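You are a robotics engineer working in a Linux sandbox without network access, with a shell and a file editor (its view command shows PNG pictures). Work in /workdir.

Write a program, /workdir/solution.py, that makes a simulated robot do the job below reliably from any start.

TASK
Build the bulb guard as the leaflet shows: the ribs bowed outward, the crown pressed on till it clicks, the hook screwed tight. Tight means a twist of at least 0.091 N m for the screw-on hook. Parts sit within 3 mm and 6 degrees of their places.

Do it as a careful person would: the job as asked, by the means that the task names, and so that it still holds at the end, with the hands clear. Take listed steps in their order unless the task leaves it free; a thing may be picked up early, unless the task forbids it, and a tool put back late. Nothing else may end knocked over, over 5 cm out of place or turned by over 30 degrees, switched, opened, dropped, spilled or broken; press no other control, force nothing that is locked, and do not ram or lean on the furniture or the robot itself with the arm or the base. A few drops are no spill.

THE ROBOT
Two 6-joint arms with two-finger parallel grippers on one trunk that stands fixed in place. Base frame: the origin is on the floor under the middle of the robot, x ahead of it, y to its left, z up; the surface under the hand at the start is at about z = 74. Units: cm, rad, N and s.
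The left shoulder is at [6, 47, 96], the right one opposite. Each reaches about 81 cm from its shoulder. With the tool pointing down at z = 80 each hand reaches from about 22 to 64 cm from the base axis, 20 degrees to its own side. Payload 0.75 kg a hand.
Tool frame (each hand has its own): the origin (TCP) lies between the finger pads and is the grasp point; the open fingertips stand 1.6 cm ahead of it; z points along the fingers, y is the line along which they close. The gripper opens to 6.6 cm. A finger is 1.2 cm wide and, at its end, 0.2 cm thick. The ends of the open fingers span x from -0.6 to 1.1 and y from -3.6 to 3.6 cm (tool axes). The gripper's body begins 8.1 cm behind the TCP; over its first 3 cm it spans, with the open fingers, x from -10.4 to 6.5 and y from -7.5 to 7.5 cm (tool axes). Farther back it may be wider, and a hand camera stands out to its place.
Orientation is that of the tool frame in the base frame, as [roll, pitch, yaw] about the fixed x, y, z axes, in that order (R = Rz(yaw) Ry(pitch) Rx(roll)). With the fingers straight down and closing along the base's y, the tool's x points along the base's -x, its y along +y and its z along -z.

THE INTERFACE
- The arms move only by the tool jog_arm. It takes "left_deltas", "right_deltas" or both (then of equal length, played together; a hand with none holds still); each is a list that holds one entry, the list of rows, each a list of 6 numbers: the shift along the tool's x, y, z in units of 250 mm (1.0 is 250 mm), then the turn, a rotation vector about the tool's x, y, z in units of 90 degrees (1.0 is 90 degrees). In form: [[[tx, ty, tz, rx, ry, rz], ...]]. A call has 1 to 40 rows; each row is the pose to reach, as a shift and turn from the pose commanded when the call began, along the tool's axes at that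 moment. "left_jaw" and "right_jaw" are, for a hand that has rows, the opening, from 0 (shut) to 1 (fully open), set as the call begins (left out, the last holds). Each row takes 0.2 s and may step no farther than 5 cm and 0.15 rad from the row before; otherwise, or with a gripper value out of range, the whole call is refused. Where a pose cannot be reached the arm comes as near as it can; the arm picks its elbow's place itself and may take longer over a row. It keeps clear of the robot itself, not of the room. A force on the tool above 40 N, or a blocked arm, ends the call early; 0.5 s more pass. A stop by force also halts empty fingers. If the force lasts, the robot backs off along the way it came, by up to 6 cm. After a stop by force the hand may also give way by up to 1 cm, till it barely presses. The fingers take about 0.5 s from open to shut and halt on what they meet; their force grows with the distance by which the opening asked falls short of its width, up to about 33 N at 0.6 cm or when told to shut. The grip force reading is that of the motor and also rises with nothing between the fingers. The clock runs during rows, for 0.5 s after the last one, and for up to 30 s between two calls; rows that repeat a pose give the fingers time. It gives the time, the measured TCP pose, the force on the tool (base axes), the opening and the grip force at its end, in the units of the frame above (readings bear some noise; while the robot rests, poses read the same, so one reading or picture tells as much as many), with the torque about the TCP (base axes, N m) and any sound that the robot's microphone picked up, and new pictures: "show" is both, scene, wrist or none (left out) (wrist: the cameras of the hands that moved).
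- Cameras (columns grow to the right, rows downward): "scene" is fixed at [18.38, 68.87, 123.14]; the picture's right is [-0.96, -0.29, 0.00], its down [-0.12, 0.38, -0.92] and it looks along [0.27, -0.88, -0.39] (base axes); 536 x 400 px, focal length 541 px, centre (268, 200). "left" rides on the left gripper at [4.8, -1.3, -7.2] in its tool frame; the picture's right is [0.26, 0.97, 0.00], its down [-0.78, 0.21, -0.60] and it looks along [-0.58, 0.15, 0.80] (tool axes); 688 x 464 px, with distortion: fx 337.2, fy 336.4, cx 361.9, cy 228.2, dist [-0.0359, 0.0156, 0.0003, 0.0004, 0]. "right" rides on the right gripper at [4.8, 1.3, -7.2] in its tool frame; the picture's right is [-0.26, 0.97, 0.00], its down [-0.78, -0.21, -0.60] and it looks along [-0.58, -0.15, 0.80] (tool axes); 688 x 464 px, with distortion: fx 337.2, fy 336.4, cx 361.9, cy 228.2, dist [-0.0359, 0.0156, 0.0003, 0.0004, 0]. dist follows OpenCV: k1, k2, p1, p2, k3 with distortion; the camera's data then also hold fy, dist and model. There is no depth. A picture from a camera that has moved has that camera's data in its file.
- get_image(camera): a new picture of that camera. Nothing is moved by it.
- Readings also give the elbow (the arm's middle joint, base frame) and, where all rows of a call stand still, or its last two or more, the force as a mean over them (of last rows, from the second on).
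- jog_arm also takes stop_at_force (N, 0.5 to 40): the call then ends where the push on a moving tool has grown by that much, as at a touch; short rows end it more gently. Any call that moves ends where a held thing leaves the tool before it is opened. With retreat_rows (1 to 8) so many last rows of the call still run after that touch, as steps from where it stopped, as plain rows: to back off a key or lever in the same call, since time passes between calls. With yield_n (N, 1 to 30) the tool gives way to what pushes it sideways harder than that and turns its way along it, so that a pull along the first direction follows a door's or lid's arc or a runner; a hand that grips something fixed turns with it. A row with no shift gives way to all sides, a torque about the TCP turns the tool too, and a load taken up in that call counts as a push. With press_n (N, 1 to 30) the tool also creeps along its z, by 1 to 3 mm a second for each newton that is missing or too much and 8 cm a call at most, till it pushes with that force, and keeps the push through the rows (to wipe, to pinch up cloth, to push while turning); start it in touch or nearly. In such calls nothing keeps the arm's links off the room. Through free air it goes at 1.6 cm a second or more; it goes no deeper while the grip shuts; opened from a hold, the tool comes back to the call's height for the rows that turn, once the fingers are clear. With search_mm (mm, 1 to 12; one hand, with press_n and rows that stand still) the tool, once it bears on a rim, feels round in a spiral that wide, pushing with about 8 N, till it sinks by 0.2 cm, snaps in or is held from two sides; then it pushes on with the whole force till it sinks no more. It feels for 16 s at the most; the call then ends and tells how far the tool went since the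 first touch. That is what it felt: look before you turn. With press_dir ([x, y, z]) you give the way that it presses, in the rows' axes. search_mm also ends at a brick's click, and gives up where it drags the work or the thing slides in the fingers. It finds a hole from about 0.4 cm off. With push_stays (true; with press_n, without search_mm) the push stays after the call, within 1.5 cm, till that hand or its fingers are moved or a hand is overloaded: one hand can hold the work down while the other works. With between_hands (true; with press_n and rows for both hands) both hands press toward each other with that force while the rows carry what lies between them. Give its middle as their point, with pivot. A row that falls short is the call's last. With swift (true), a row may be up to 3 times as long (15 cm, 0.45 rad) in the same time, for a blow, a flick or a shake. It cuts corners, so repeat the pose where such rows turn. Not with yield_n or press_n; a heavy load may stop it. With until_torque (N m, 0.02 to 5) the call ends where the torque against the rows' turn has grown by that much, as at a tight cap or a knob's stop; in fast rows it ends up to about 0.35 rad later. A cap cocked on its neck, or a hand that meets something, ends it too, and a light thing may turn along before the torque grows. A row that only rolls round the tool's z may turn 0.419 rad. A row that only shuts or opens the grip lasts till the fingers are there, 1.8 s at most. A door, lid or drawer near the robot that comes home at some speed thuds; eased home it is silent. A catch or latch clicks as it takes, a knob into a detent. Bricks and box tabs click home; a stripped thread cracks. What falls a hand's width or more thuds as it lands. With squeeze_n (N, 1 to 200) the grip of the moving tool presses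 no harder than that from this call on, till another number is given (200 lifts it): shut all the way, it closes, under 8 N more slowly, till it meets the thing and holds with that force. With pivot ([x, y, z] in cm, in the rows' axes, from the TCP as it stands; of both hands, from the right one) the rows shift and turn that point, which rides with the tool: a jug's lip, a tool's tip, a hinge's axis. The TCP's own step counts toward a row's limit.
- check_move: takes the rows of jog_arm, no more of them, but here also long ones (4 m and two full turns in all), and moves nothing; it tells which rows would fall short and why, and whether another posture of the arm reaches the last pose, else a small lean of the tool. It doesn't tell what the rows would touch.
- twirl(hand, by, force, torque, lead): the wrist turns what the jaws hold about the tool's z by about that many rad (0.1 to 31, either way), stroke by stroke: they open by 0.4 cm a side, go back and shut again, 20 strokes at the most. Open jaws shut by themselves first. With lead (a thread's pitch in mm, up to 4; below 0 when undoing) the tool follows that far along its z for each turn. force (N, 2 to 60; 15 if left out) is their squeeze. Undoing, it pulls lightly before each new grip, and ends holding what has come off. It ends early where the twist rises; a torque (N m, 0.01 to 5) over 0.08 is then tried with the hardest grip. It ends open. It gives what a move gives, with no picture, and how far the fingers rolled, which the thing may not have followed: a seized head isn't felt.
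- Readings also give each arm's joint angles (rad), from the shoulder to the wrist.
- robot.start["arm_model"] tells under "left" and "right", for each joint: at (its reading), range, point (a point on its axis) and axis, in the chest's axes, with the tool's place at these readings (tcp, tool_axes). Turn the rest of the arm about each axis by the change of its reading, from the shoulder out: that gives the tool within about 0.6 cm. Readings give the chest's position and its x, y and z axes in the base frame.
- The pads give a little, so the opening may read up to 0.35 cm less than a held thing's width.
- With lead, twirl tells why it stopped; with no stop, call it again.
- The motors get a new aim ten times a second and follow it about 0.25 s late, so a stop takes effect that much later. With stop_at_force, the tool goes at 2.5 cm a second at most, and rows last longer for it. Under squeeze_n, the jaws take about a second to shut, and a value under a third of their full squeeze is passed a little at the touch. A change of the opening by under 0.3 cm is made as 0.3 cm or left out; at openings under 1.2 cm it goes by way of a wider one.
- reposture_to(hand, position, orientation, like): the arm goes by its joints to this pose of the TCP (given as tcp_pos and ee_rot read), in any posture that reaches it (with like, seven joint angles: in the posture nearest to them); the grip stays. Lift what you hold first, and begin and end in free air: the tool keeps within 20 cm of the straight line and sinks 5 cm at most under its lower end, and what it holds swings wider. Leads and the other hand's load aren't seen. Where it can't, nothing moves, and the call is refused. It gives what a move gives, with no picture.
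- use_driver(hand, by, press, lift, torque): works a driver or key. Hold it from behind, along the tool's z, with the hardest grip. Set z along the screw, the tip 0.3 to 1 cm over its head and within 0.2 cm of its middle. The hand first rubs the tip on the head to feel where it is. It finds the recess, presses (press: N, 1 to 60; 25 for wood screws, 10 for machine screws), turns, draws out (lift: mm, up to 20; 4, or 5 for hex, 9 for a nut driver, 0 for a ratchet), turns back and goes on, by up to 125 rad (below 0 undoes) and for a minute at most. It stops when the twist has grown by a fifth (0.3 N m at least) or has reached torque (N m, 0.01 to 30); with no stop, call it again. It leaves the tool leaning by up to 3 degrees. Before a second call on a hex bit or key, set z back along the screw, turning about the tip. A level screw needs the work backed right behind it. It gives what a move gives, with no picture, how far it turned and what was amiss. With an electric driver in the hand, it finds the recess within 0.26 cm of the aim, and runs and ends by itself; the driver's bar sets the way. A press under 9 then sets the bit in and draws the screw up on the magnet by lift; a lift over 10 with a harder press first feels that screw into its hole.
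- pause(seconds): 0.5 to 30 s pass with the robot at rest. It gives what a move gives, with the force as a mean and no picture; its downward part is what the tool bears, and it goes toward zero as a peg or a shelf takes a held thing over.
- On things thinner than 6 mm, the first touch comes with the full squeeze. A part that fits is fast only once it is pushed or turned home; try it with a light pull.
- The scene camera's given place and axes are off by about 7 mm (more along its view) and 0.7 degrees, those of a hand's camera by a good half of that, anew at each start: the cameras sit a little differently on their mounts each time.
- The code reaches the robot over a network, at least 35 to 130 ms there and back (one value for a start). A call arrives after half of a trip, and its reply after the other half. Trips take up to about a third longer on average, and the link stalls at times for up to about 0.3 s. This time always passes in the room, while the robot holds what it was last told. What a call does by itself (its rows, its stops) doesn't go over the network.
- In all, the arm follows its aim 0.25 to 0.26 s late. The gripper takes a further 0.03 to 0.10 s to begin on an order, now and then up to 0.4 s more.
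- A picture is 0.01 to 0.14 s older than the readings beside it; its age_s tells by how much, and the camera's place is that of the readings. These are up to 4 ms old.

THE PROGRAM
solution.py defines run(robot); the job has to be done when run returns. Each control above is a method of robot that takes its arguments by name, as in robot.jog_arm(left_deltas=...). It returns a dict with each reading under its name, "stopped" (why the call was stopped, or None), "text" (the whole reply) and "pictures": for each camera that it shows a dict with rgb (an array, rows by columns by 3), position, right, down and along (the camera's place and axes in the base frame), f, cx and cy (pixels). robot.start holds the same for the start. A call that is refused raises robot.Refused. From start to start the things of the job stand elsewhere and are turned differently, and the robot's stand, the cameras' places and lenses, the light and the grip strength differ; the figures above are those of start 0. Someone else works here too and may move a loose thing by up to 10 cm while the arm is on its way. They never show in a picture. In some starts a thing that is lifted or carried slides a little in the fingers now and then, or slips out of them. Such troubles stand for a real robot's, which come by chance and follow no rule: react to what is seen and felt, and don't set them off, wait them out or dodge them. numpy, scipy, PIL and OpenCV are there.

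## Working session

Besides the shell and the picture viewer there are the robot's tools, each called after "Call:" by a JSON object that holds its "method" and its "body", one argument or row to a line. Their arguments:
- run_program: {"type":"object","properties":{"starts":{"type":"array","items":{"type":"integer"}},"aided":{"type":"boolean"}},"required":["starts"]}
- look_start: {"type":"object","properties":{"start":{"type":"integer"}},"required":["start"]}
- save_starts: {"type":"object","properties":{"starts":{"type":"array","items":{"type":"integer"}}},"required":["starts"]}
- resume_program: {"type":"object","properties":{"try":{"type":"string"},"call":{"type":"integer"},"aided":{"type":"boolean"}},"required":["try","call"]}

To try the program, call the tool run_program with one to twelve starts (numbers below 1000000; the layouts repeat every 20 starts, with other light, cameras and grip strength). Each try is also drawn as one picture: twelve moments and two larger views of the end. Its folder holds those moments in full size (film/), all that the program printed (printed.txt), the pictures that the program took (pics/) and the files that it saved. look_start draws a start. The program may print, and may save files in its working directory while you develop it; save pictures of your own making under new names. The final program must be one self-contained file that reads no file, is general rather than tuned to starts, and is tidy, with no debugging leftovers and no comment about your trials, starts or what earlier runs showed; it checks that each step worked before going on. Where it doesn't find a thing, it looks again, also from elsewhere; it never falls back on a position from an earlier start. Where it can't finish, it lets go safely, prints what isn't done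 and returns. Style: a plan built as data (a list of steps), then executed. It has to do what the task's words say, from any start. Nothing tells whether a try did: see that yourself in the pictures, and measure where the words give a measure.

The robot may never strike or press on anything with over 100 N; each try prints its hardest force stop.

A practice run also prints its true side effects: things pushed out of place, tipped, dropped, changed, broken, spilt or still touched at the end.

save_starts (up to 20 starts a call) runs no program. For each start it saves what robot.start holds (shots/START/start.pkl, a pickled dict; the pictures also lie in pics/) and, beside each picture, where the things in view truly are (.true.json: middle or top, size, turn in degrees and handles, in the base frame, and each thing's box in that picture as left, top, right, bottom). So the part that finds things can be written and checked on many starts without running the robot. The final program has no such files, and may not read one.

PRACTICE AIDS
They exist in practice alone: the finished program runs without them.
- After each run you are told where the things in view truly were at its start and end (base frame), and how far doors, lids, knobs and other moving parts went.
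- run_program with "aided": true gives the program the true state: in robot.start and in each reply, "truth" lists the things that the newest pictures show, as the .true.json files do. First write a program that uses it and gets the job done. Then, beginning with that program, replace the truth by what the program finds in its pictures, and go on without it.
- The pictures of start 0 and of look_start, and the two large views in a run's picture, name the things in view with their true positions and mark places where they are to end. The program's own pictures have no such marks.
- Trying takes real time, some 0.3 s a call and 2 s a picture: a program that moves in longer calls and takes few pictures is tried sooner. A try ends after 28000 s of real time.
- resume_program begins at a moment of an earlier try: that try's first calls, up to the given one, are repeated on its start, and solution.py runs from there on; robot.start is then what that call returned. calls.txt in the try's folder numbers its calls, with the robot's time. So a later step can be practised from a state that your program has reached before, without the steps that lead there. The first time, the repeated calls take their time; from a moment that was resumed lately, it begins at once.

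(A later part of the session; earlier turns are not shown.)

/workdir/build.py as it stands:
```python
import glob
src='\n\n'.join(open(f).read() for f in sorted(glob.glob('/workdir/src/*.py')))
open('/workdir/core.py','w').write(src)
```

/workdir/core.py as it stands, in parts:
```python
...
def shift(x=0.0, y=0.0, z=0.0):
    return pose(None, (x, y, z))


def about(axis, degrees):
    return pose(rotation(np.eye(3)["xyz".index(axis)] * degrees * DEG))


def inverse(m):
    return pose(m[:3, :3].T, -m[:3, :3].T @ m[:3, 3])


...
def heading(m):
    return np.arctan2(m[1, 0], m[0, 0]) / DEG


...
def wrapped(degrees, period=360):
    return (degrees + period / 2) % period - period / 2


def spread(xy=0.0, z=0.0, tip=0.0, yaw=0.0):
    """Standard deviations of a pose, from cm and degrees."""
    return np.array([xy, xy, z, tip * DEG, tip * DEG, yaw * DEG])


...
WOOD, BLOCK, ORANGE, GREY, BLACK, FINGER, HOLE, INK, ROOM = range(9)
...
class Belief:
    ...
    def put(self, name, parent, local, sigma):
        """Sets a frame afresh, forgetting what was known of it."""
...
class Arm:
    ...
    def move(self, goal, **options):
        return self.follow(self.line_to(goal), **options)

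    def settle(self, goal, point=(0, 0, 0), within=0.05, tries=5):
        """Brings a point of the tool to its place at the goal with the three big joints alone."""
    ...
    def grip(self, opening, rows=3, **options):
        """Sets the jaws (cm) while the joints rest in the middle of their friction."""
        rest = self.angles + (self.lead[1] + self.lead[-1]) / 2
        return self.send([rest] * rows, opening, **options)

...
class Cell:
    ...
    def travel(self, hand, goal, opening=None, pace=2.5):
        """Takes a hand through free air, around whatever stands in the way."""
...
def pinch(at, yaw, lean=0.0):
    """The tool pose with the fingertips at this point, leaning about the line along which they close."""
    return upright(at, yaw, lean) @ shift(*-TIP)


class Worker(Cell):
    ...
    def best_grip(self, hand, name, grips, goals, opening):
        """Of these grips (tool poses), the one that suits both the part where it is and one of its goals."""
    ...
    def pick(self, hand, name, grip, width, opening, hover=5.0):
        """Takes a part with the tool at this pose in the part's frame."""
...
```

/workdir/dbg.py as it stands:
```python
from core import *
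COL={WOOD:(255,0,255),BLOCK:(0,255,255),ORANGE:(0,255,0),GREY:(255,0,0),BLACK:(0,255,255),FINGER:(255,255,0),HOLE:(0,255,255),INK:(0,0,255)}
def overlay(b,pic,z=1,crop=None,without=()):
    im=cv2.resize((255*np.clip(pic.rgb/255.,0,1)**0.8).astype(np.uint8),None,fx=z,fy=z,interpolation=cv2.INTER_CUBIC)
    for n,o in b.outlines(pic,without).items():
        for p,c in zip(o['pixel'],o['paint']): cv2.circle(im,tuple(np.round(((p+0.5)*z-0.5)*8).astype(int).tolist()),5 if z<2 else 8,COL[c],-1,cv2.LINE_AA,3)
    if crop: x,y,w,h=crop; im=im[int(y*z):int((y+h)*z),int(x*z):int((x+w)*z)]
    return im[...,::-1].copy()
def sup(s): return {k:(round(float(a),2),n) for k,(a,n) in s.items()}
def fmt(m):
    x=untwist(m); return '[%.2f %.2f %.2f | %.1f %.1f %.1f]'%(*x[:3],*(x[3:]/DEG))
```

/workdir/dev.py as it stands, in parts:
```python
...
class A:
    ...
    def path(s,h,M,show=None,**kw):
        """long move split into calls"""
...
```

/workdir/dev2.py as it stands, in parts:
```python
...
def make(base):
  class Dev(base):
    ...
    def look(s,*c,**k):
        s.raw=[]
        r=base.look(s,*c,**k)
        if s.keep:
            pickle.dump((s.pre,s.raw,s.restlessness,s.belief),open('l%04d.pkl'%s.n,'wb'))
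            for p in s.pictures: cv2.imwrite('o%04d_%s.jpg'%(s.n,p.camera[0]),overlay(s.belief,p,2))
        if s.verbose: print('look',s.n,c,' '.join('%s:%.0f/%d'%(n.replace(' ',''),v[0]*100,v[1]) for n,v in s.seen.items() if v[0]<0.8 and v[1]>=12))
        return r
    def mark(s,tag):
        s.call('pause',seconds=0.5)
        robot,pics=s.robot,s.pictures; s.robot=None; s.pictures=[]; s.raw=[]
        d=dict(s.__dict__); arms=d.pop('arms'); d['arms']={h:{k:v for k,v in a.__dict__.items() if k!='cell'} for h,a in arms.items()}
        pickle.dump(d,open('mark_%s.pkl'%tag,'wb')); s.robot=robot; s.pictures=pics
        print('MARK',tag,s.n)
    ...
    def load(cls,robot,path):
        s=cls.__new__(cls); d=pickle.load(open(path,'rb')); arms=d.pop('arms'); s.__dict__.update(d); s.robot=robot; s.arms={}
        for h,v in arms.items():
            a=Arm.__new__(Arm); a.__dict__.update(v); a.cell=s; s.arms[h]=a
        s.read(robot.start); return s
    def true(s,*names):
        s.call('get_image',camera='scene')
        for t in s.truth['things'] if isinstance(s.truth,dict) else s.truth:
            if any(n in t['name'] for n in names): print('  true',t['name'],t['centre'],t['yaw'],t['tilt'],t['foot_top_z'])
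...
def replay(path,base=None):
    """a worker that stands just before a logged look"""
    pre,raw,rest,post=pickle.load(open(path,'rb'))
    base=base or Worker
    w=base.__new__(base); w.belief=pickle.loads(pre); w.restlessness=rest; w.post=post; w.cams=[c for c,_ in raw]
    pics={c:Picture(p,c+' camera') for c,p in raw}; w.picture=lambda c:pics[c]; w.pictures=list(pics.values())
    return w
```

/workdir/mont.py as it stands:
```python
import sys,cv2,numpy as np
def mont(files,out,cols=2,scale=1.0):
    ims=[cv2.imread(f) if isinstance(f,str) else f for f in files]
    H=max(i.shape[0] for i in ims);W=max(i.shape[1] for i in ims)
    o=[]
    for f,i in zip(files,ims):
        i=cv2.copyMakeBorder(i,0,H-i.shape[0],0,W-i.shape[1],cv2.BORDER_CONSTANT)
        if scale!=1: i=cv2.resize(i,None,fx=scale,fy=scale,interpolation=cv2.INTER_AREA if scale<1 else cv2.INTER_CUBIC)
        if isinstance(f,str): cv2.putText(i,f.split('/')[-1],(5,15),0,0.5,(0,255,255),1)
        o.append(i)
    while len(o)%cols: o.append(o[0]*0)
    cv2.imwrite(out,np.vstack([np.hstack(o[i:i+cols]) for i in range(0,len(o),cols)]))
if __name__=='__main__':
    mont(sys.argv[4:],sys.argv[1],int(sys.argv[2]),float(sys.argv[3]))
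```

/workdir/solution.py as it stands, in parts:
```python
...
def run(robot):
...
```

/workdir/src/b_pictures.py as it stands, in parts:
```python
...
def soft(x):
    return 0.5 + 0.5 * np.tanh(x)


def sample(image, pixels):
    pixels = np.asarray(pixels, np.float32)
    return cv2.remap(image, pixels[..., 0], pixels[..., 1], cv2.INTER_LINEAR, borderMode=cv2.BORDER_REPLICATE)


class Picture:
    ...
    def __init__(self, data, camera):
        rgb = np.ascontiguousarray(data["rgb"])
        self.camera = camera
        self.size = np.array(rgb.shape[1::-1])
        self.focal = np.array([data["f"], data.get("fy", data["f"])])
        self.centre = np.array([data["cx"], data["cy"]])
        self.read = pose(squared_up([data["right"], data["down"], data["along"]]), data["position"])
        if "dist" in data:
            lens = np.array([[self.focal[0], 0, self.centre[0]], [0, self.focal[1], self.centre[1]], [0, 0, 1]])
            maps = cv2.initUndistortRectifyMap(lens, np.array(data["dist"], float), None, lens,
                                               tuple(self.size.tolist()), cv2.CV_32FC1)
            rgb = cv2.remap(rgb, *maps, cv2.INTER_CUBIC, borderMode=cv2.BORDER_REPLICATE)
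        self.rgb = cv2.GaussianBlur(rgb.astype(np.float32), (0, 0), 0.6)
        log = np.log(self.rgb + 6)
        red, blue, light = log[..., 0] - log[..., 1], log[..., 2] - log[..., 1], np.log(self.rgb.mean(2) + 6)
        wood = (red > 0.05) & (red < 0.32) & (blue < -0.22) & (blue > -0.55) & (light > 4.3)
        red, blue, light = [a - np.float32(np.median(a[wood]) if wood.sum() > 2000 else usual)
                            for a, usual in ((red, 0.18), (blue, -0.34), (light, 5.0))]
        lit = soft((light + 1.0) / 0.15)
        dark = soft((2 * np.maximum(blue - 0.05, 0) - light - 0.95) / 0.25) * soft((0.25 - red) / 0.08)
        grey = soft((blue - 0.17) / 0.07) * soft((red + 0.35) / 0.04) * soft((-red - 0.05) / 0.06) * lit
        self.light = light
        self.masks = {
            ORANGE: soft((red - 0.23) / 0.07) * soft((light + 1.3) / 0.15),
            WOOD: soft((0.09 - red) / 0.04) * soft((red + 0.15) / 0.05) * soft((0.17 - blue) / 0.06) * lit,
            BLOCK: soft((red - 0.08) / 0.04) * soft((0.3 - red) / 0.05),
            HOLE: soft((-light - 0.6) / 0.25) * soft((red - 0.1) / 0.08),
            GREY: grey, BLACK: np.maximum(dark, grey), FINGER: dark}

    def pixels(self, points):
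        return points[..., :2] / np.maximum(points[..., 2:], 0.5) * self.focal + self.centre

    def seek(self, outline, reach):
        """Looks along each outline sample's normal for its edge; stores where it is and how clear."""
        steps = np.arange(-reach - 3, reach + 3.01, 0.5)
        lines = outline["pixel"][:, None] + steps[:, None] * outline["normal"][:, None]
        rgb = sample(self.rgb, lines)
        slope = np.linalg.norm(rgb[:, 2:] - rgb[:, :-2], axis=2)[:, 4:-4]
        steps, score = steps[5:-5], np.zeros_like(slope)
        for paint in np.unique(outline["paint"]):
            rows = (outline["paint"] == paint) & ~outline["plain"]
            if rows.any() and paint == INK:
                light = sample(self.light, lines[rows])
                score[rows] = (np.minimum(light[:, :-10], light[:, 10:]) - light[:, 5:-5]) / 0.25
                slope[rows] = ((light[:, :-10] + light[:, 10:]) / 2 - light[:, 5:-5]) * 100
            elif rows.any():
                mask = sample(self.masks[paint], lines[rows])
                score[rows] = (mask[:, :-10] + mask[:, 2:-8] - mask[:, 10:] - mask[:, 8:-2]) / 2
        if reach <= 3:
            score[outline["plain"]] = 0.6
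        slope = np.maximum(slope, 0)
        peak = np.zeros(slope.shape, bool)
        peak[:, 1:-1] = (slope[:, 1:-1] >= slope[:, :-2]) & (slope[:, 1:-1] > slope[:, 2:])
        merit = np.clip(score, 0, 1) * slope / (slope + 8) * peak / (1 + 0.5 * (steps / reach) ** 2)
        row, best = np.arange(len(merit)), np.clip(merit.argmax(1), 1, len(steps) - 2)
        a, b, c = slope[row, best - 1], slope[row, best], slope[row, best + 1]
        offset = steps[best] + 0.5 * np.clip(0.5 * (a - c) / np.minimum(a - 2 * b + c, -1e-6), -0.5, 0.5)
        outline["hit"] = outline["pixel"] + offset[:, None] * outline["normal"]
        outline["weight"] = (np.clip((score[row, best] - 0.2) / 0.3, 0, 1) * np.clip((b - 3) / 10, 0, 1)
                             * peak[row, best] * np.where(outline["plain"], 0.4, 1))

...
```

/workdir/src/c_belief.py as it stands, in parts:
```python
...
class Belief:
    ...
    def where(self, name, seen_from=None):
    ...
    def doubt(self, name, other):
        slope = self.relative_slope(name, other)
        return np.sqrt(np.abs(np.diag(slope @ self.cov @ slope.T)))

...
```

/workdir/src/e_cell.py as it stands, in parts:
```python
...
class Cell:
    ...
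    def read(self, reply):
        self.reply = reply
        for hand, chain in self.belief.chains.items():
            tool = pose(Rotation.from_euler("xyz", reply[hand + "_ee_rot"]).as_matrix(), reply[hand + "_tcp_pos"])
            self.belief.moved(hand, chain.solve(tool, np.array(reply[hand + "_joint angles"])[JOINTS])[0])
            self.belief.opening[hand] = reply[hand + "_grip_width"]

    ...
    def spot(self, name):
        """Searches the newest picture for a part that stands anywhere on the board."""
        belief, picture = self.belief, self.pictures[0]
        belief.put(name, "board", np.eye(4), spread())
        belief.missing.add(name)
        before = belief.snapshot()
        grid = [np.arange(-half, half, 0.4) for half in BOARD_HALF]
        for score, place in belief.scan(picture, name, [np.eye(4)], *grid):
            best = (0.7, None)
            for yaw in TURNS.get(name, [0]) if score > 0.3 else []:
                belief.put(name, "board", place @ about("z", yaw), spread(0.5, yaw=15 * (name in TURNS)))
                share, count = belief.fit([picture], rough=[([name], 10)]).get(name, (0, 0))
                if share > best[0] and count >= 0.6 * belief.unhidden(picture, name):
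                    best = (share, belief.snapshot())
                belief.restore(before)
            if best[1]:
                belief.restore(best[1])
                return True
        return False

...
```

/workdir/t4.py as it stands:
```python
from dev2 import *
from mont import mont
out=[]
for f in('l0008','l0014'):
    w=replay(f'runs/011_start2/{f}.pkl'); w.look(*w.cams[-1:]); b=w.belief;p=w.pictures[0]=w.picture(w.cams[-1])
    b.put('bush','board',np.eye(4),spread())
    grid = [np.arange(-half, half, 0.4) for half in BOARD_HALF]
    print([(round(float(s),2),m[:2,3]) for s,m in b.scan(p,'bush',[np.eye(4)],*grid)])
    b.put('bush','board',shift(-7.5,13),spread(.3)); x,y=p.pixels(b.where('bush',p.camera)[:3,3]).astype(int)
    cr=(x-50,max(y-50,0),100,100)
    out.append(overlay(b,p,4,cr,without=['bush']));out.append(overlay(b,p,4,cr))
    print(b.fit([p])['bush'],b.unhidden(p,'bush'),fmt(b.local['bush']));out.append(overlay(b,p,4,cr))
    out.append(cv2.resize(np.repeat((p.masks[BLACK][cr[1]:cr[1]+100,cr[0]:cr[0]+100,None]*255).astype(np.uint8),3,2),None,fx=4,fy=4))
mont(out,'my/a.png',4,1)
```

View /workdir/my/a.png

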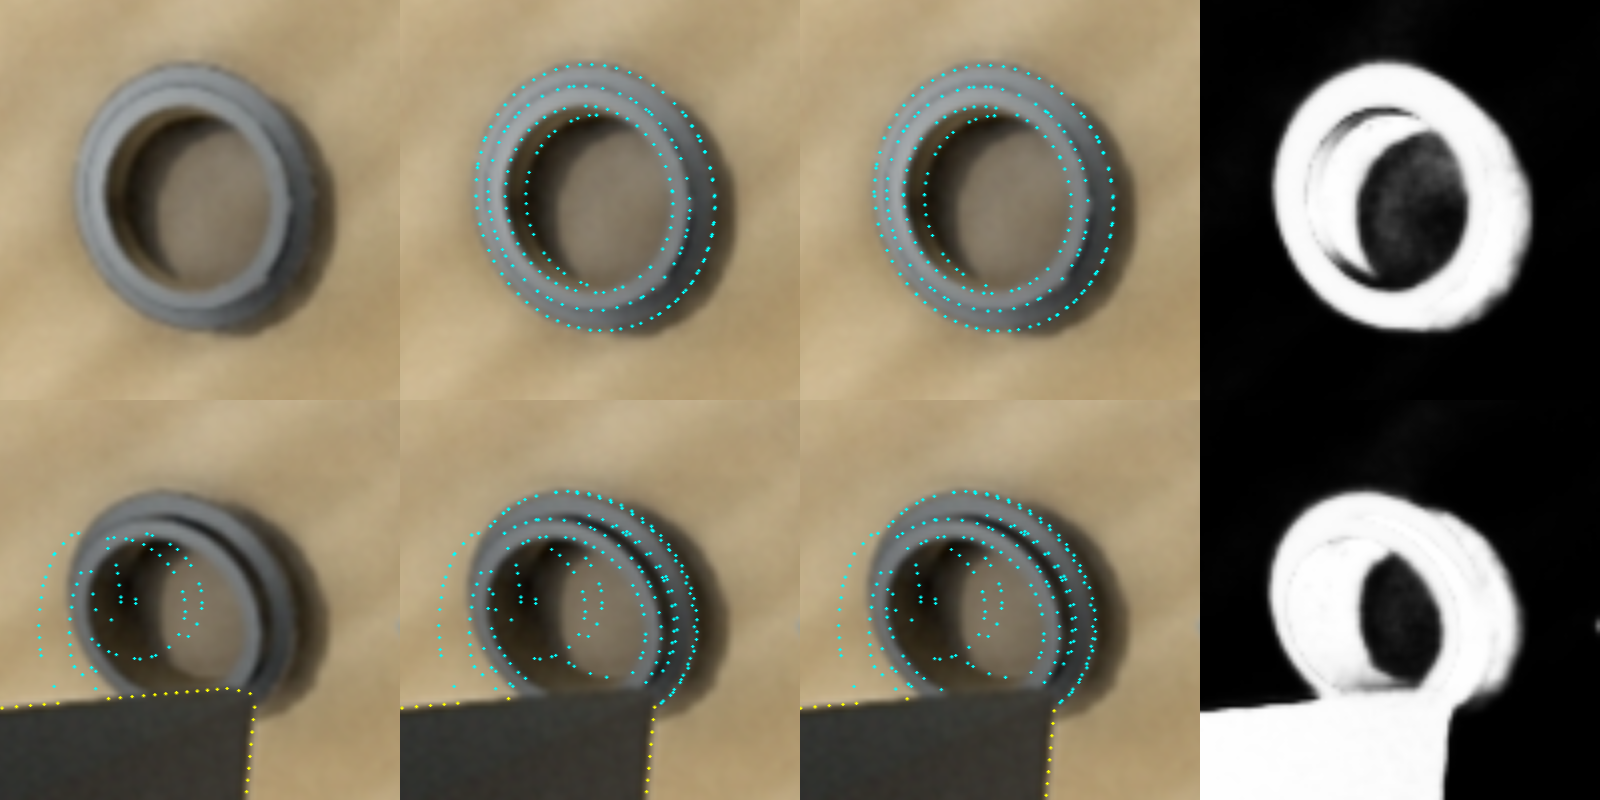

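```bash
cd /workdir && python3 - <<'E'
s=open('src/b_pictures.py').read()
s=s.replace('''                mask = sample(self.masks[paint], lines[rows])
                score[rows] = (mask[:, :-10] + mask[:, 2:-8] - mask[:, 10:] - mask[:, 8:-2]) / 2
''','''                for image in [self.masks[paint]] + [self.bluish] * (paint in (GREY, BLACK)):
                    mask = sample(image, lines[rows])
                    drop = (mask[:, :-10] + mask[:, 2:-8] - mask[:, 10:] - mask[:, 8:-2]) / 2
                    score[rows] = np.maximum(score[rows], drop)
''')
s=s.replace('''        self.light = light
''','''        self.light, self.bluish = light, soft((blue - red - 0.25) / 0.15)
''')
open('src/b_pictures.py','w').write(s)
s=open('src/e_cell.py').read()
s=s.replace("if score > 0.3 else","if score > 0.5 else")
open('src/e_cell.py','w').write(s)
E
python3 build.py; python3 t4.py; cat > rp.sh <<'E'
#!/bin/bash
# show printed output of the newest run(s)
cd /workdir; n=$(ls runs | tail -1 | cut -c1-3); for d in runs/${n}_*; do echo == $d; cat $d/printed.txt | cut -c1-${1:-220}; done
E
chmod +x rp.sh
```

```text
[(0.95, array([-7.5, 13. ])), (0.24, array([15.3, 23.4])), (0.24, array([-9.1, 11. ]))]
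(np.float64(0.7692307692307693), 104) 104 [-7.51 12.97 0.00 | 0.0 0.0 0.0]
[(0.58, array([-7.5, 13.8])), (0.3, array([-6.3, 16.2])), (0.22, array([-15.5,  -5.8]))]
(np.float64(0.9056603773584906), 53) 94 [-7.52 12.96 0.00 | 0.0 0.0 0.0]
```

Call:
{"method": "run_program", "body": {
  "starts": [2]
}}

```text
start 2: the program ran to its end; ended at 74 s after 37 calls; force stops 0; side effects: none; picture: runs/012_start2/film.png
truly, at the start (base frame, cm): guard collar middle [43.1, -0.6, 76.9], turned -92.0 degrees; holder bush middle [36.0, 12.6, 77.3], turned -92.0 degrees; curved guard rib middle [39.4, 20.0, 82.9], turned -2.0 degrees; curved guard rib middle [39.6, 26.2, 82.9], turned -2.0 degrees; curved guard rib middle [39.8, 32.4, 82.9], turned -2.0 degrees; curved guard rib middle [37.2, -21.0, 82.9], turned -2.0 degrees; curved guard rib middle [37.0, -27.2, 82.9], turned -2.0 degrees; curved guard rib middle [36.9, -33.4, 82.9], turned -2.0 degrees; guard hoop middle [51.1, 18.1, 76.8], turned -92.0 degrees; guard crown middle [51.1, -17.9, 77.7], turned -92.0 degrees; screw-on hook middle [35.7, -13.0, 78.9], turned -92.0 degrees; bulb guard jig board middle [43.1, -0.6, 75.6], turned -92.0 degrees; bulb guard leaflet middle [73.3, 5.2, 87.3], turned -93.0 degrees
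truly, at the end (base frame, cm): guard collar middle [32.1, 0.8, 76.9], turned -88.0 degrees; holder bush middle [36.0, 12.6, 77.3], turned -92.0 degrees; curved guard rib middle [39.4, 20.0, 82.9], turned -2.0 degrees; curved guard rib middle [37.2, -21.0, 82.9], turned -2.0 degrees; curved guard rib middle [37.0, -27.2, 82.9], turned -2.0 degrees; curved guard rib middle [36.9, -33.4, 82.9], turned -2.0 degrees; guard hoop middle [51.1, 18.1, 76.8], turned -92.0 degrees; guard crown middle [51.1, -17.9, 77.7], turned -92.0 degrees; screw-on hook middle [35.7, -13.0, 78.9], turned -92.0 degrees; bulb guard jig board middle [43.1, -0.6, 75.6], turned -92.0 degrees; bulb guard leaflet middle [73.3, 5.2, 87.3], turned -93.0 degrees
look 8 ('left',) 
look 11 ('right',) rib4:67/12
{'collar': '[0.01 -0.04 0.00 | 0.0 0.0 30.1]', 'crown': '[8.51 -17.06 0.00 | 0.0 0.0 0.0]', 'hoop': '[7.56 19.03 0.00 | 0.0 0.0 0.0]', 'bush': '[-7.52 12.98 0.00 | 0.0 0.0 0.0]', 'hook': '[-7.00 -12.57 0.00 | 0.0 -0.0 90.5]', 'board': '[43.36 -1.05 76.35 | 0.0 0.0 -2.3]'}
MARK survey 13
[-3.00 -0.03 2.17 | 116.8 121.5 -15.4] [32.50 0.50 76.35 | 0.0 0.0 30.0]
look 15 ('left',) hook:74/31
look 20 ('left',) 
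look 24 ('left',) board:68/229 collar:65/426 left:68/164
1.77 32.7
look 27 ('left',) collar:71/447 left:67/121
[43.18 -0.70 77.90 | 0.4 -0.5 29.0]
look 29 ('left',) collar:76/447 hook:59/37
[-0.01 0.15 2.44 | 0.4 0.1 0.3]
look 31 ('left',) collar:78/449 hook:60/45 left:61/122
[-0.01 0.24 0.56 | 0.2 -0.0 0.1]
look 33 ('left',) collar:71/447 crown:74/47 hook:56/48 left:64/120
[-0.03 0.02 -0.15 | -0.0 -0.0 0.1]
look 36 ('left',) rib4:67/36 hook:76/80
[-0.02 -0.02 -0.17 | 0.0 0.0 1.0]
MARK collar 37
```

```bash
cd /workdir && python3 mont.py my/a.png 2 0.6 runs/012_start2/o00{20,24,31,36}_l.jpg
```

```text
(no output)
```

View /workdir/my/a.png

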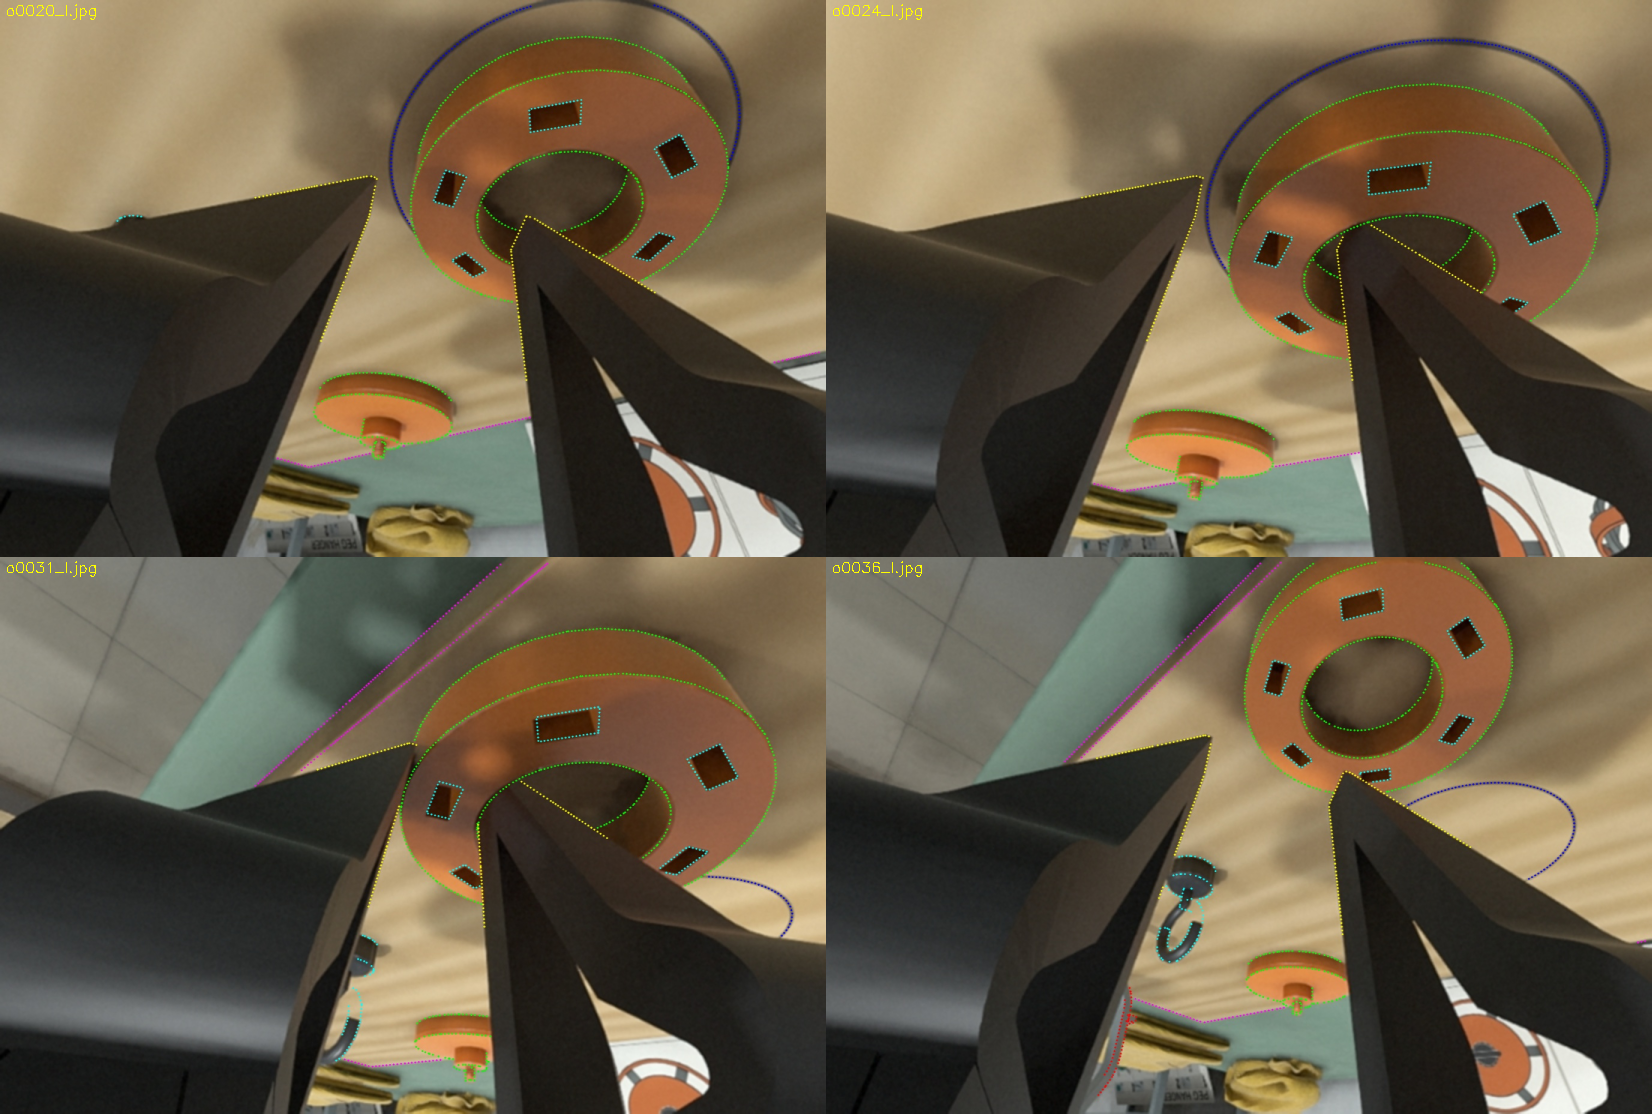

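```bash
cd /workdir && cat > solution.py <<'E'
import sys; sys.path.insert(0,'/workdir')
from dev2 import *
def run(robot):
    w=make(Worker).load(robot,'/workdir/runs/012_start2/mark_collar.pkl'); b=w.belief; a=w.arms['left']
    c=b.where('bush'); seat=lambda z: b.where('collar')@shift(z=z)
    grips=[(pinch(c[:3,3]+[0,0,1.6],yaw,lean),abs(lean)/10) for yaw in range(-180,180,15) for lean in(0,10,20,-10,-20)]
    g,goal=w.best_grip('left','bush',grips,[seat(.4)@about('z',30*k) for k in range(12)],5.8)
    spin=about('z',heading(inverse(b.where('collar'))@goal))
    w.pick('left','bush',g,4.08,5.8); print(a.opening,w.reply['left_grip_force'],fmt(a.tool))
    a.move(shift(z=3.5)@a.tool); w.look('left'); print(fmt(b.where('bush')))
    tool=lambda z: seat(z)@spin@b.where('left','bush')
    rel=lambda: fmt(b.where('bush','collar')@inverse(spin))
    w.travel('left',tool(4)); w.look('left'); print(rel())
    a.move(tool(2.2),pace=1); w.look('left'); print(rel())
    foot=b.where('bush','left')[:3,3]
    for i in range(6):
        a.settle(tool(1.85),foot,0.05,4); w.look('left'); print('hover',rel())
        a.move(tool(1.2),pace=0.3,free=False); w.look('left'); print('down',rel(),w.reply['left_ft_force'])
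        if b.where('bush','collar')[2,3]<1.42: break
    a.move(tool(0.1),pace=0.3,free=False); w.look('left'); print('down',rel(),w.reply['left_ft_force'])
    a.move(tool(-1),pace=0.3,free=False); w.look('left'); print('down',rel(),w.reply['left_ft_force'])
    a.grip(5.6); b.put('bush','collar',shift(z=.4),spread(.03,.3)); w.restlessness['bush']=spread()
    a.move(shift(z=5)@a.tool); w.look('left'); print(rel()); w.true('bush','collar'); w.mark('bush')
E
```

```text
(no output)
```

Call:
{"method": "resume_program", "body": {
  "try": "012_start2",
  "call": 37,
  "aided": true
}}

```text
start 2: the program crashed; ended at 93 s after 11 calls; force stops 0; side effects: guard bush is still touched; picture: runs/013_start2/film.png
truly, at the start (base frame, cm): guard collar middle [43.1, -0.6, 76.9], turned -92.0 degrees; holder bush middle [36.0, 12.6, 77.3], turned -92.0 degrees; curved guard rib middle [39.4, 20.0, 82.9], turned -2.0 degrees; curved guard rib middle [39.6, 26.2, 82.9], turned -2.0 degrees; curved guard rib middle [39.8, 32.4, 82.9], turned -2.0 degrees; curved guard rib middle [37.2, -21.0, 82.9], turned -2.0 degrees; curved guard rib middle [37.0, -27.2, 82.9], turned -2.0 degrees; curved guard rib middle [36.9, -33.4, 82.9], turned -2.0 degrees; guard hoop middle [51.1, 18.1, 76.8], turned -92.0 degrees; guard crown middle [51.1, -17.9, 77.7], turned -92.0 degrees; screw-on hook middle [35.7, -13.0, 78.9], turned -92.0 degrees; bulb guard jig board middle [43.1, -0.6, 75.6], turned -92.0 degrees; bulb guard leaflet middle [73.3, 5.2, 87.3], turned -93.0 degrees
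truly, at the end (base frame, cm): guard collar middle [32.1, 0.8, 76.9], turned -88.0 degrees; holder bush middle [35.9, 12.6, 77.4], turned -90.0 degrees; curved guard rib middle [37.2, -21.0, 82.9], turned -2.0 degrees; curved guard rib middle [37.0, -27.2, 82.9], turned -2.0 degrees; curved guard rib middle [36.9, -33.4, 82.9], turned -2.0 degrees; guard hoop middle [51.1, 18.1, 76.8], turned -92.0 degrees; guard crown middle [51.1, -17.9, 77.7], turned -92.0 degrees; screw-on hook middle [35.7, -13.0, 78.9], turned -92.0 degrees; bulb guard jig board middle [43.1, -0.6, 75.6], turned -92.0 degrees; bulb guard leaflet middle [73.3, 5.2, 87.3], turned -93.0 degrees
look 39 ('left',) bush:72/185
look 43 ('left',) bush:72/228
look 46 ('left',) bush:71/278
Traceback (most recent call last):
  File "solution.py", line 9, in run
    w.pick('left','bush',g,4.08,5.8); print(a.opening,w.reply['left_grip_force'],fmt(a.tool))
    ~~~~~~^^^^^^^^^^^^^^^^^^^^^^^^^^
  File "/workdir/core.py", line 1052, in pick
    raise Trouble(f"the {hand} hand did not get the {name}")
core.Trouble: the left hand did not get the bush
```

```bash
cd /workdir && ls runs/013_start2 runs/013_start2/film; tail -3 runs/013_start2/calls.txt; python3 mont.py my/a.png 2 0.6 runs/013_start2/o00{43,46}_l.jpg; sed -i 's/raise Trouble(f"the {hand} hand did not get the {name}")/raise Trouble(f"the {hand} hand did not get the {name} (opening {arm.opening} cm)")/' src/f_job.py; python3 build.py
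```

```text
runs/013_start2:
calls.txt
film
film.png
l0039.pkl
l0043.pkl
l0046.pkl
o0039_l.jpg
o0043_l.jpg
o0046_l.jpg
pics
printed.txt
solution.py

runs/013_start2/film:
00_0s.png
01_6s.png
02_15s.png
03_26s.png
04_40s.png
05_49s.png
06_60s.png
07_67s.png
08_73s.png
09_82s.png
10_89s.png
11_93s.png
46 89.7 s get_image
47 91.3 s jog_arm
48 92.9 s jog_arm
```

View /workdir/my/a.png

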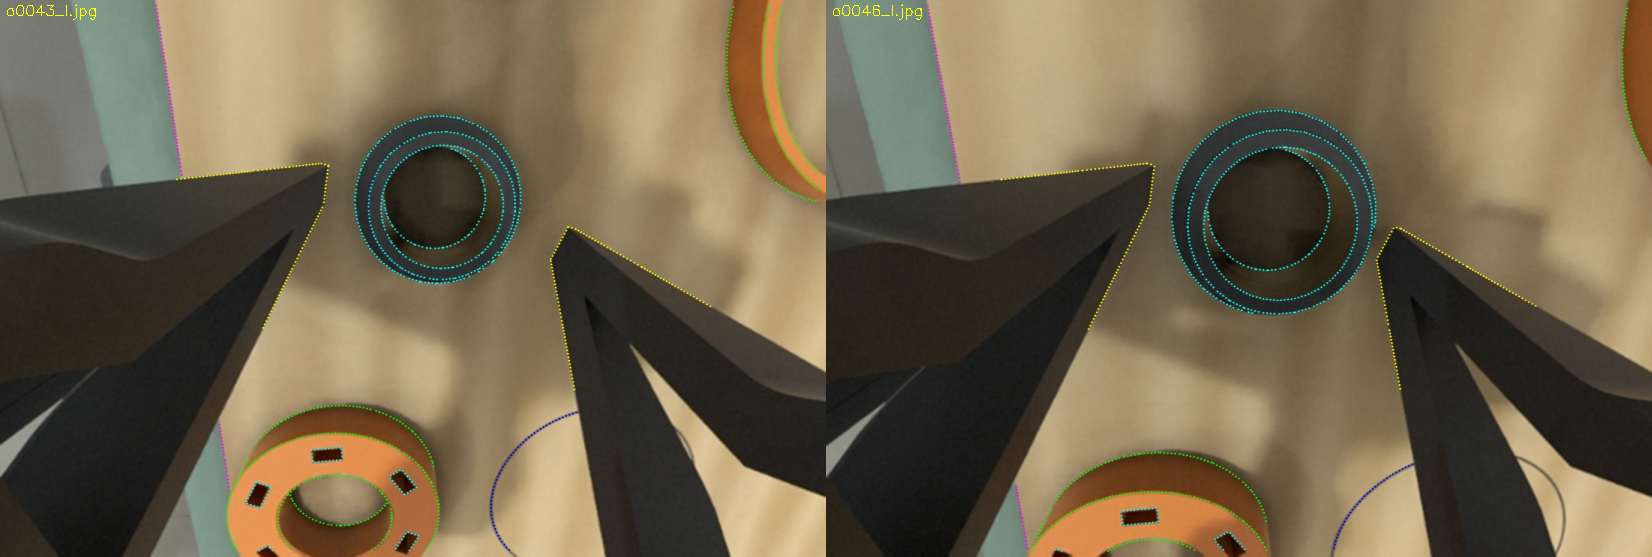

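```bash
cd /workdir && sed -i 's/c\[:3,3\]+\[0,0,1.6\]/c[:3,3]+[0,0,1.8+abs(lean)*0.007]/' solution.py
```

```text
(no output)
```

Call:
{"method": "resume_program", "body": {
  "try": "012_start2",
  "call": 37,
  "aided": true
}}

```text
start 2: the program ran to its end; ended at 118 s after 31 calls; force stops 0; side effects: none; picture: runs/014_start2/film.png
truly, at the start (base frame, cm): guard collar middle [43.1, -0.6, 76.9], turned -92.0 degrees; holder bush middle [36.0, 12.6, 77.3], turned -92.0 degrees; curved guard rib middle [39.4, 20.0, 82.9], turned -2.0 degrees; curved guard rib middle [39.6, 26.2, 82.9], turned -2.0 degrees; curved guard rib middle [39.8, 32.4, 82.9], turned -2.0 degrees; curved guard rib middle [37.2, -21.0, 82.9], turned -2.0 degrees; curved guard rib middle [37.0, -27.2, 82.9], turned -2.0 degrees; curved guard rib middle [36.9, -33.4, 82.9], turned -2.0 degrees; guard hoop middle [51.1, 18.1, 76.8], turned -92.0 degrees; guard crown middle [51.1, -17.9, 77.7], turned -92.0 degrees; screw-on hook middle [35.7, -13.0, 78.9], turned -92.0 degrees; bulb guard jig board middle [43.1, -0.6, 75.6], turned -92.0 degrees; bulb guard leaflet middle [73.3, 5.2, 87.3], turned -93.0 degrees
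truly, at the end (base frame, cm): guard collar middle [32.1, 0.7, 76.9], turned -88.0 degrees; holder bush middle [32.2, 0.6, 77.7], turned 32.0 degrees; curved guard rib middle [39.4, 20.0, 82.9], turned -2.0 degrees; curved guard rib middle [39.6, 26.2, 82.9], turned -2.0 degrees; curved guard rib middle [39.8, 32.4, 82.9], turned -2.0 degrees; curved guard rib middle [37.2, -21.0, 82.9], turned -2.0 degrees; curved guard rib middle [37.0, -27.2, 82.9], turned -2.0 degrees; curved guard rib middle [36.9, -33.4, 82.9], turned -2.0 degrees; guard hoop middle [51.1, 18.1, 76.8], turned -92.0 degrees; guard crown middle [51.1, -17.9, 77.7], turned -92.0 degrees; screw-on hook middle [35.7, -13.0, 78.9], turned -92.0 degrees; bulb guard jig board middle [43.1, -0.6, 75.6], turned -92.0 degrees; bulb guard leaflet middle [73.3, 5.2, 87.3], turned -93.0 degrees
look 39 ('left',) bush:73/181
look 42 ('left',) bush:72/220
look 45 ('left',) bush:67/272
3.9 32.9 [36.35 11.32 79.54 | -132.6 -101.2 -23.4]
look 48 ('left',) 
[36.46 12.38 79.49 | 0.4 0.2 -2.3]
look 50 ('left',) collar:67/217 bush:71/239
[0.05 0.14 3.73 | 0.5 -0.3 -0.5]
look 52 ('left',) collar:72/293 bush:63/240
[0.01 -0.08 2.15 | -0.1 0.3 0.0]
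look 57 ('left',) collar:71/316 bush:64/233
hover [0.15 -0.03 1.86 | 0.2 -0.0 -0.1]
look 59 ('left',) collar:69/309 bush:65/234
down [0.03 0.00 1.21 | 0.1 -0.2 0.1] [1.3, -1.0, 0.2]
look 61 ('left',) collar:72/365 bush:68/238
down [0.01 -0.04 0.46 | -0.2 0.2 -0.1] [0.9, 0.0, 5.8]
look 63 ('left',) collar:72/366 bush:67/237
down [-0.00 -0.17 0.43 | -0.8 0.4 -0.4] [-0.4, 4.5, 19.9]
look 66 ('left',) collar:77/330 bush:68/193
[0.02 -0.08 0.37 | 0.0 -0.0 -90.0]
  true guard collar [32.1, 0.7, 76.9] -88.0 0 [76.1, 77.7]
  true holder bush [32.2, 0.6, 77.7] 32.0 0 [76.5, 79.0]
MARK bush 68
```

```bash
cd /workdir && cat > solution.py <<'E'
import sys; sys.path.insert(0,'/workdir')
from dev2 import *
def run(robot):
    w=make(Worker).load(robot,'/workdir/runs/014_start2/mark_bush.pkl'); b=w.belief; h='left'; a=w.arms[h]; n='rib 1'
    k=min(range(6),key=lambda k:abs(wrapped(heading(b.where('collar'))+60*k-30)))
    slot=lambda z: b.where('collar')@about('z',60*k)@shift(3.0,0,z)
    grips=[(b.where(n)@pinch((.48,0,12.45),yaw,0),0) for yaw in(90,-90)]
    g,goal=w.best_grip(h,n,grips,[slot(.4)],2.2)
    print(fmt(b.where(n,'board')))
    w.pick(h,n,g,.45,2.2,hover=4); print(a.opening,w.reply['left_grip_force'],fmt(b.where(n,h)))
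    a.move(b.where(n)@shift(z=3.2)@b.where(h,n),pace=.7); w.look(h); print(fmt(b.where(n,h)),b.doubt(n,h)*[10,10,10,57,57,57])
    tool=lambda z: slot(z)@b.where(h,n)
    rel=lambda: fmt(inverse(slot(1.6))@b.where(n))
    w.travel(h,tool(3.6)); w.look(h); print(rel())
    a.move(tool(2.4),pace=1); w.look(h); print(rel(),b.doubt(n,'collar')*[10,10,10,57,57,57],fmt(b.where(n,h)))
    w.mark('hover')
    foot=b.where(n,h)[:3,3]
    for i in range(10):
        a.settle(tool(1.85),foot,0.06,4); w.look(h); print('hover',rel())
        a.move(tool(1.25),pace=0.3,free=False); w.look(h); print('down',rel(),w.reply['left_ft_force'])
        if b.where(n,'collar')[2,3]<1.42: break
    w.true('collar'); w.mark('in')
E
sed -i 's/if s.verbose: print/if s.verbose and min([v[0] for v in s.seen.values() if v[1]>=12]+[1])<0.55: print/; s/if v\[0\]<0.8 and/if v[0]<0.6 and/' dev2.py
```

```text
(no output)
```

Call:
{"method": "resume_program", "body": {
  "try": "014_start2",
  "call": 68,
  "aided": true
}}

```text
start 2: the program ran to its end; ended at 150 s after 23 calls; force stops 0; side effects: guard rib1 is still touched; picture: runs/015_start2/film.png
truly, at the start (base frame, cm): guard collar middle [43.1, -0.6, 76.9], turned -92.0 degrees; holder bush middle [36.0, 12.6, 77.3], turned -92.0 degrees; curved guard rib middle [39.4, 20.0, 82.9], turned -2.0 degrees; curved guard rib middle [39.6, 26.2, 82.9], turned -2.0 degrees; curved guard rib middle [39.8, 32.4, 82.9], turned -2.0 degrees; curved guard rib middle [37.2, -21.0, 82.9], turned -2.0 degrees; curved guard rib middle [37.0, -27.2, 82.9], turned -2.0 degrees; curved guard rib middle [36.9, -33.4, 82.9], turned -2.0 degrees; guard hoop middle [51.1, 18.1, 76.8], turned -92.0 degrees; guard crown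 middle [51.1, -17.9, 77.7], turned -92.0 degrees; screw-on hook middle [35.7, -13.0, 78.9], turned -92.0 degrees; bulb guard jig board middle [43.1, -0.6, 75.6], turned -92.0 degrees; bulb guard leaflet middle [73.3, 5.2, 87.3], turned -93.0 degrees
truly, at the end (base frame, cm): guard collar middle [32.1, 0.6, 76.9], turned -88.0 degrees; holder bush middle [32.2, 0.5, 77.7], turned 32.0 degrees; curved guard rib middle [35.8, 2.9, 84.5], turned 32.0 degrees; curved guard rib middle [37.2, -21.0, 82.9], turned -2.0 degrees; curved guard rib middle [37.0, -27.2, 82.9], turned -2.0 degrees; curved guard rib middle [36.9, -33.4, 82.9], turned -2.0 degrees; guard hoop middle [51.1, 18.1, 76.8], turned -92.0 degrees; guard crown middle [51.1, -17.9, 77.7], turned -92.0 degrees; screw-on hook middle [35.7, -13.0, 78.9], turned -92.0 degrees; bulb guard jig board middle [43.1, -0.6, 75.6], turned -92.0 degrees; bulb guard leaflet middle [73.3, 5.2, 87.3], turned -93.0 degrees
[-6.00 20.52 0.00 | -0.2 3.1 0.1]
0.42 33.0 [0.43 -0.47 14.09 | -127.4 -127.0 0.0]
[0.21 -0.69 14.10 | -126.7 -127.1 -1.2] [0.53 0.4  0.65 0.23 0.28 0.8 ]
[-0.05 0.41 1.77 | 0.3 0.1 0.0]
[0.00 0.33 0.51 | 0.7 -0.1 0.1] [0.39 0.34 0.67 0.2  0.21 0.64] [0.20 -0.74 14.14 | -126.6 -127.0 -1.6]
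MARK hover 82
hover [0.04 0.21 -0.02 | 0.9 0.2 0.1]
down [0.04 -0.07 -0.22 | -0.1 0.1 0.2] [5.3, -6.4, 2.4]
  true guard collar [32.1, 0.6, 76.9] -88.0 0 [76.1, 77.7]
MARK in 91
```

```bash
cd /workdir && ls runs/015_start2/*.jpg | tr '\n' ' '; cat > zoom.py <<'E'
import sys
from dev2 import *
from mont import mont
# zoom.py name zoom half files...
name,z,half=sys.argv[1],float(sys.argv[2]),int(sys.argv[3]);out=[]
for f in sys.argv[4:]:
    w=replay(f);b=w.post;p=w.pictures[-1]
    x,y=p.pixels(b.where(name,p.camera)[:3,3]).astype(int); cr=(int(np.clip(x-half,0,688-2*half)),int(np.clip(y-half*.7,0,464-2*half)),2*half,2*half)
    out.append(overlay(b,p,z,cr))
mont(out,'my/a.png',max(1,int(1700//(2*half*z))),1)
E
python3 zoom.py 'rib 1' 3 90 runs/015_start2/l00{77,79,81,88,89}.pkl 2>&1 | tail -1;  ls runs/015_start2/*.pkl | tr '\n' ' '
```

```text
runs/015_start2/o0070_l.jpg runs/015_start2/o0072_l.jpg runs/015_start2/o0074_l.jpg runs/015_start2/o0077_l.jpg runs/015_start2/o0079_l.jpg runs/015_start2/o0081_l.jpg runs/015_start2/o0087_l.jpg runs/015_start2/o0089_l.jpg FileNotFoundError: [Errno 2] No such file or directory: 'runs/015_start2/l0088.pkl'
runs/015_start2/l0070.pkl runs/015_start2/l0072.pkl runs/015_start2/l0074.pkl runs/015_start2/l0077.pkl runs/015_start2/l0079.pkl runs/015_start2/l0081.pkl runs/015_start2/l0087.pkl runs/015_start2/l0089.pkl runs/015_start2/mark_hover.pkl runs/015_start2/mark_in.pkl 
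```

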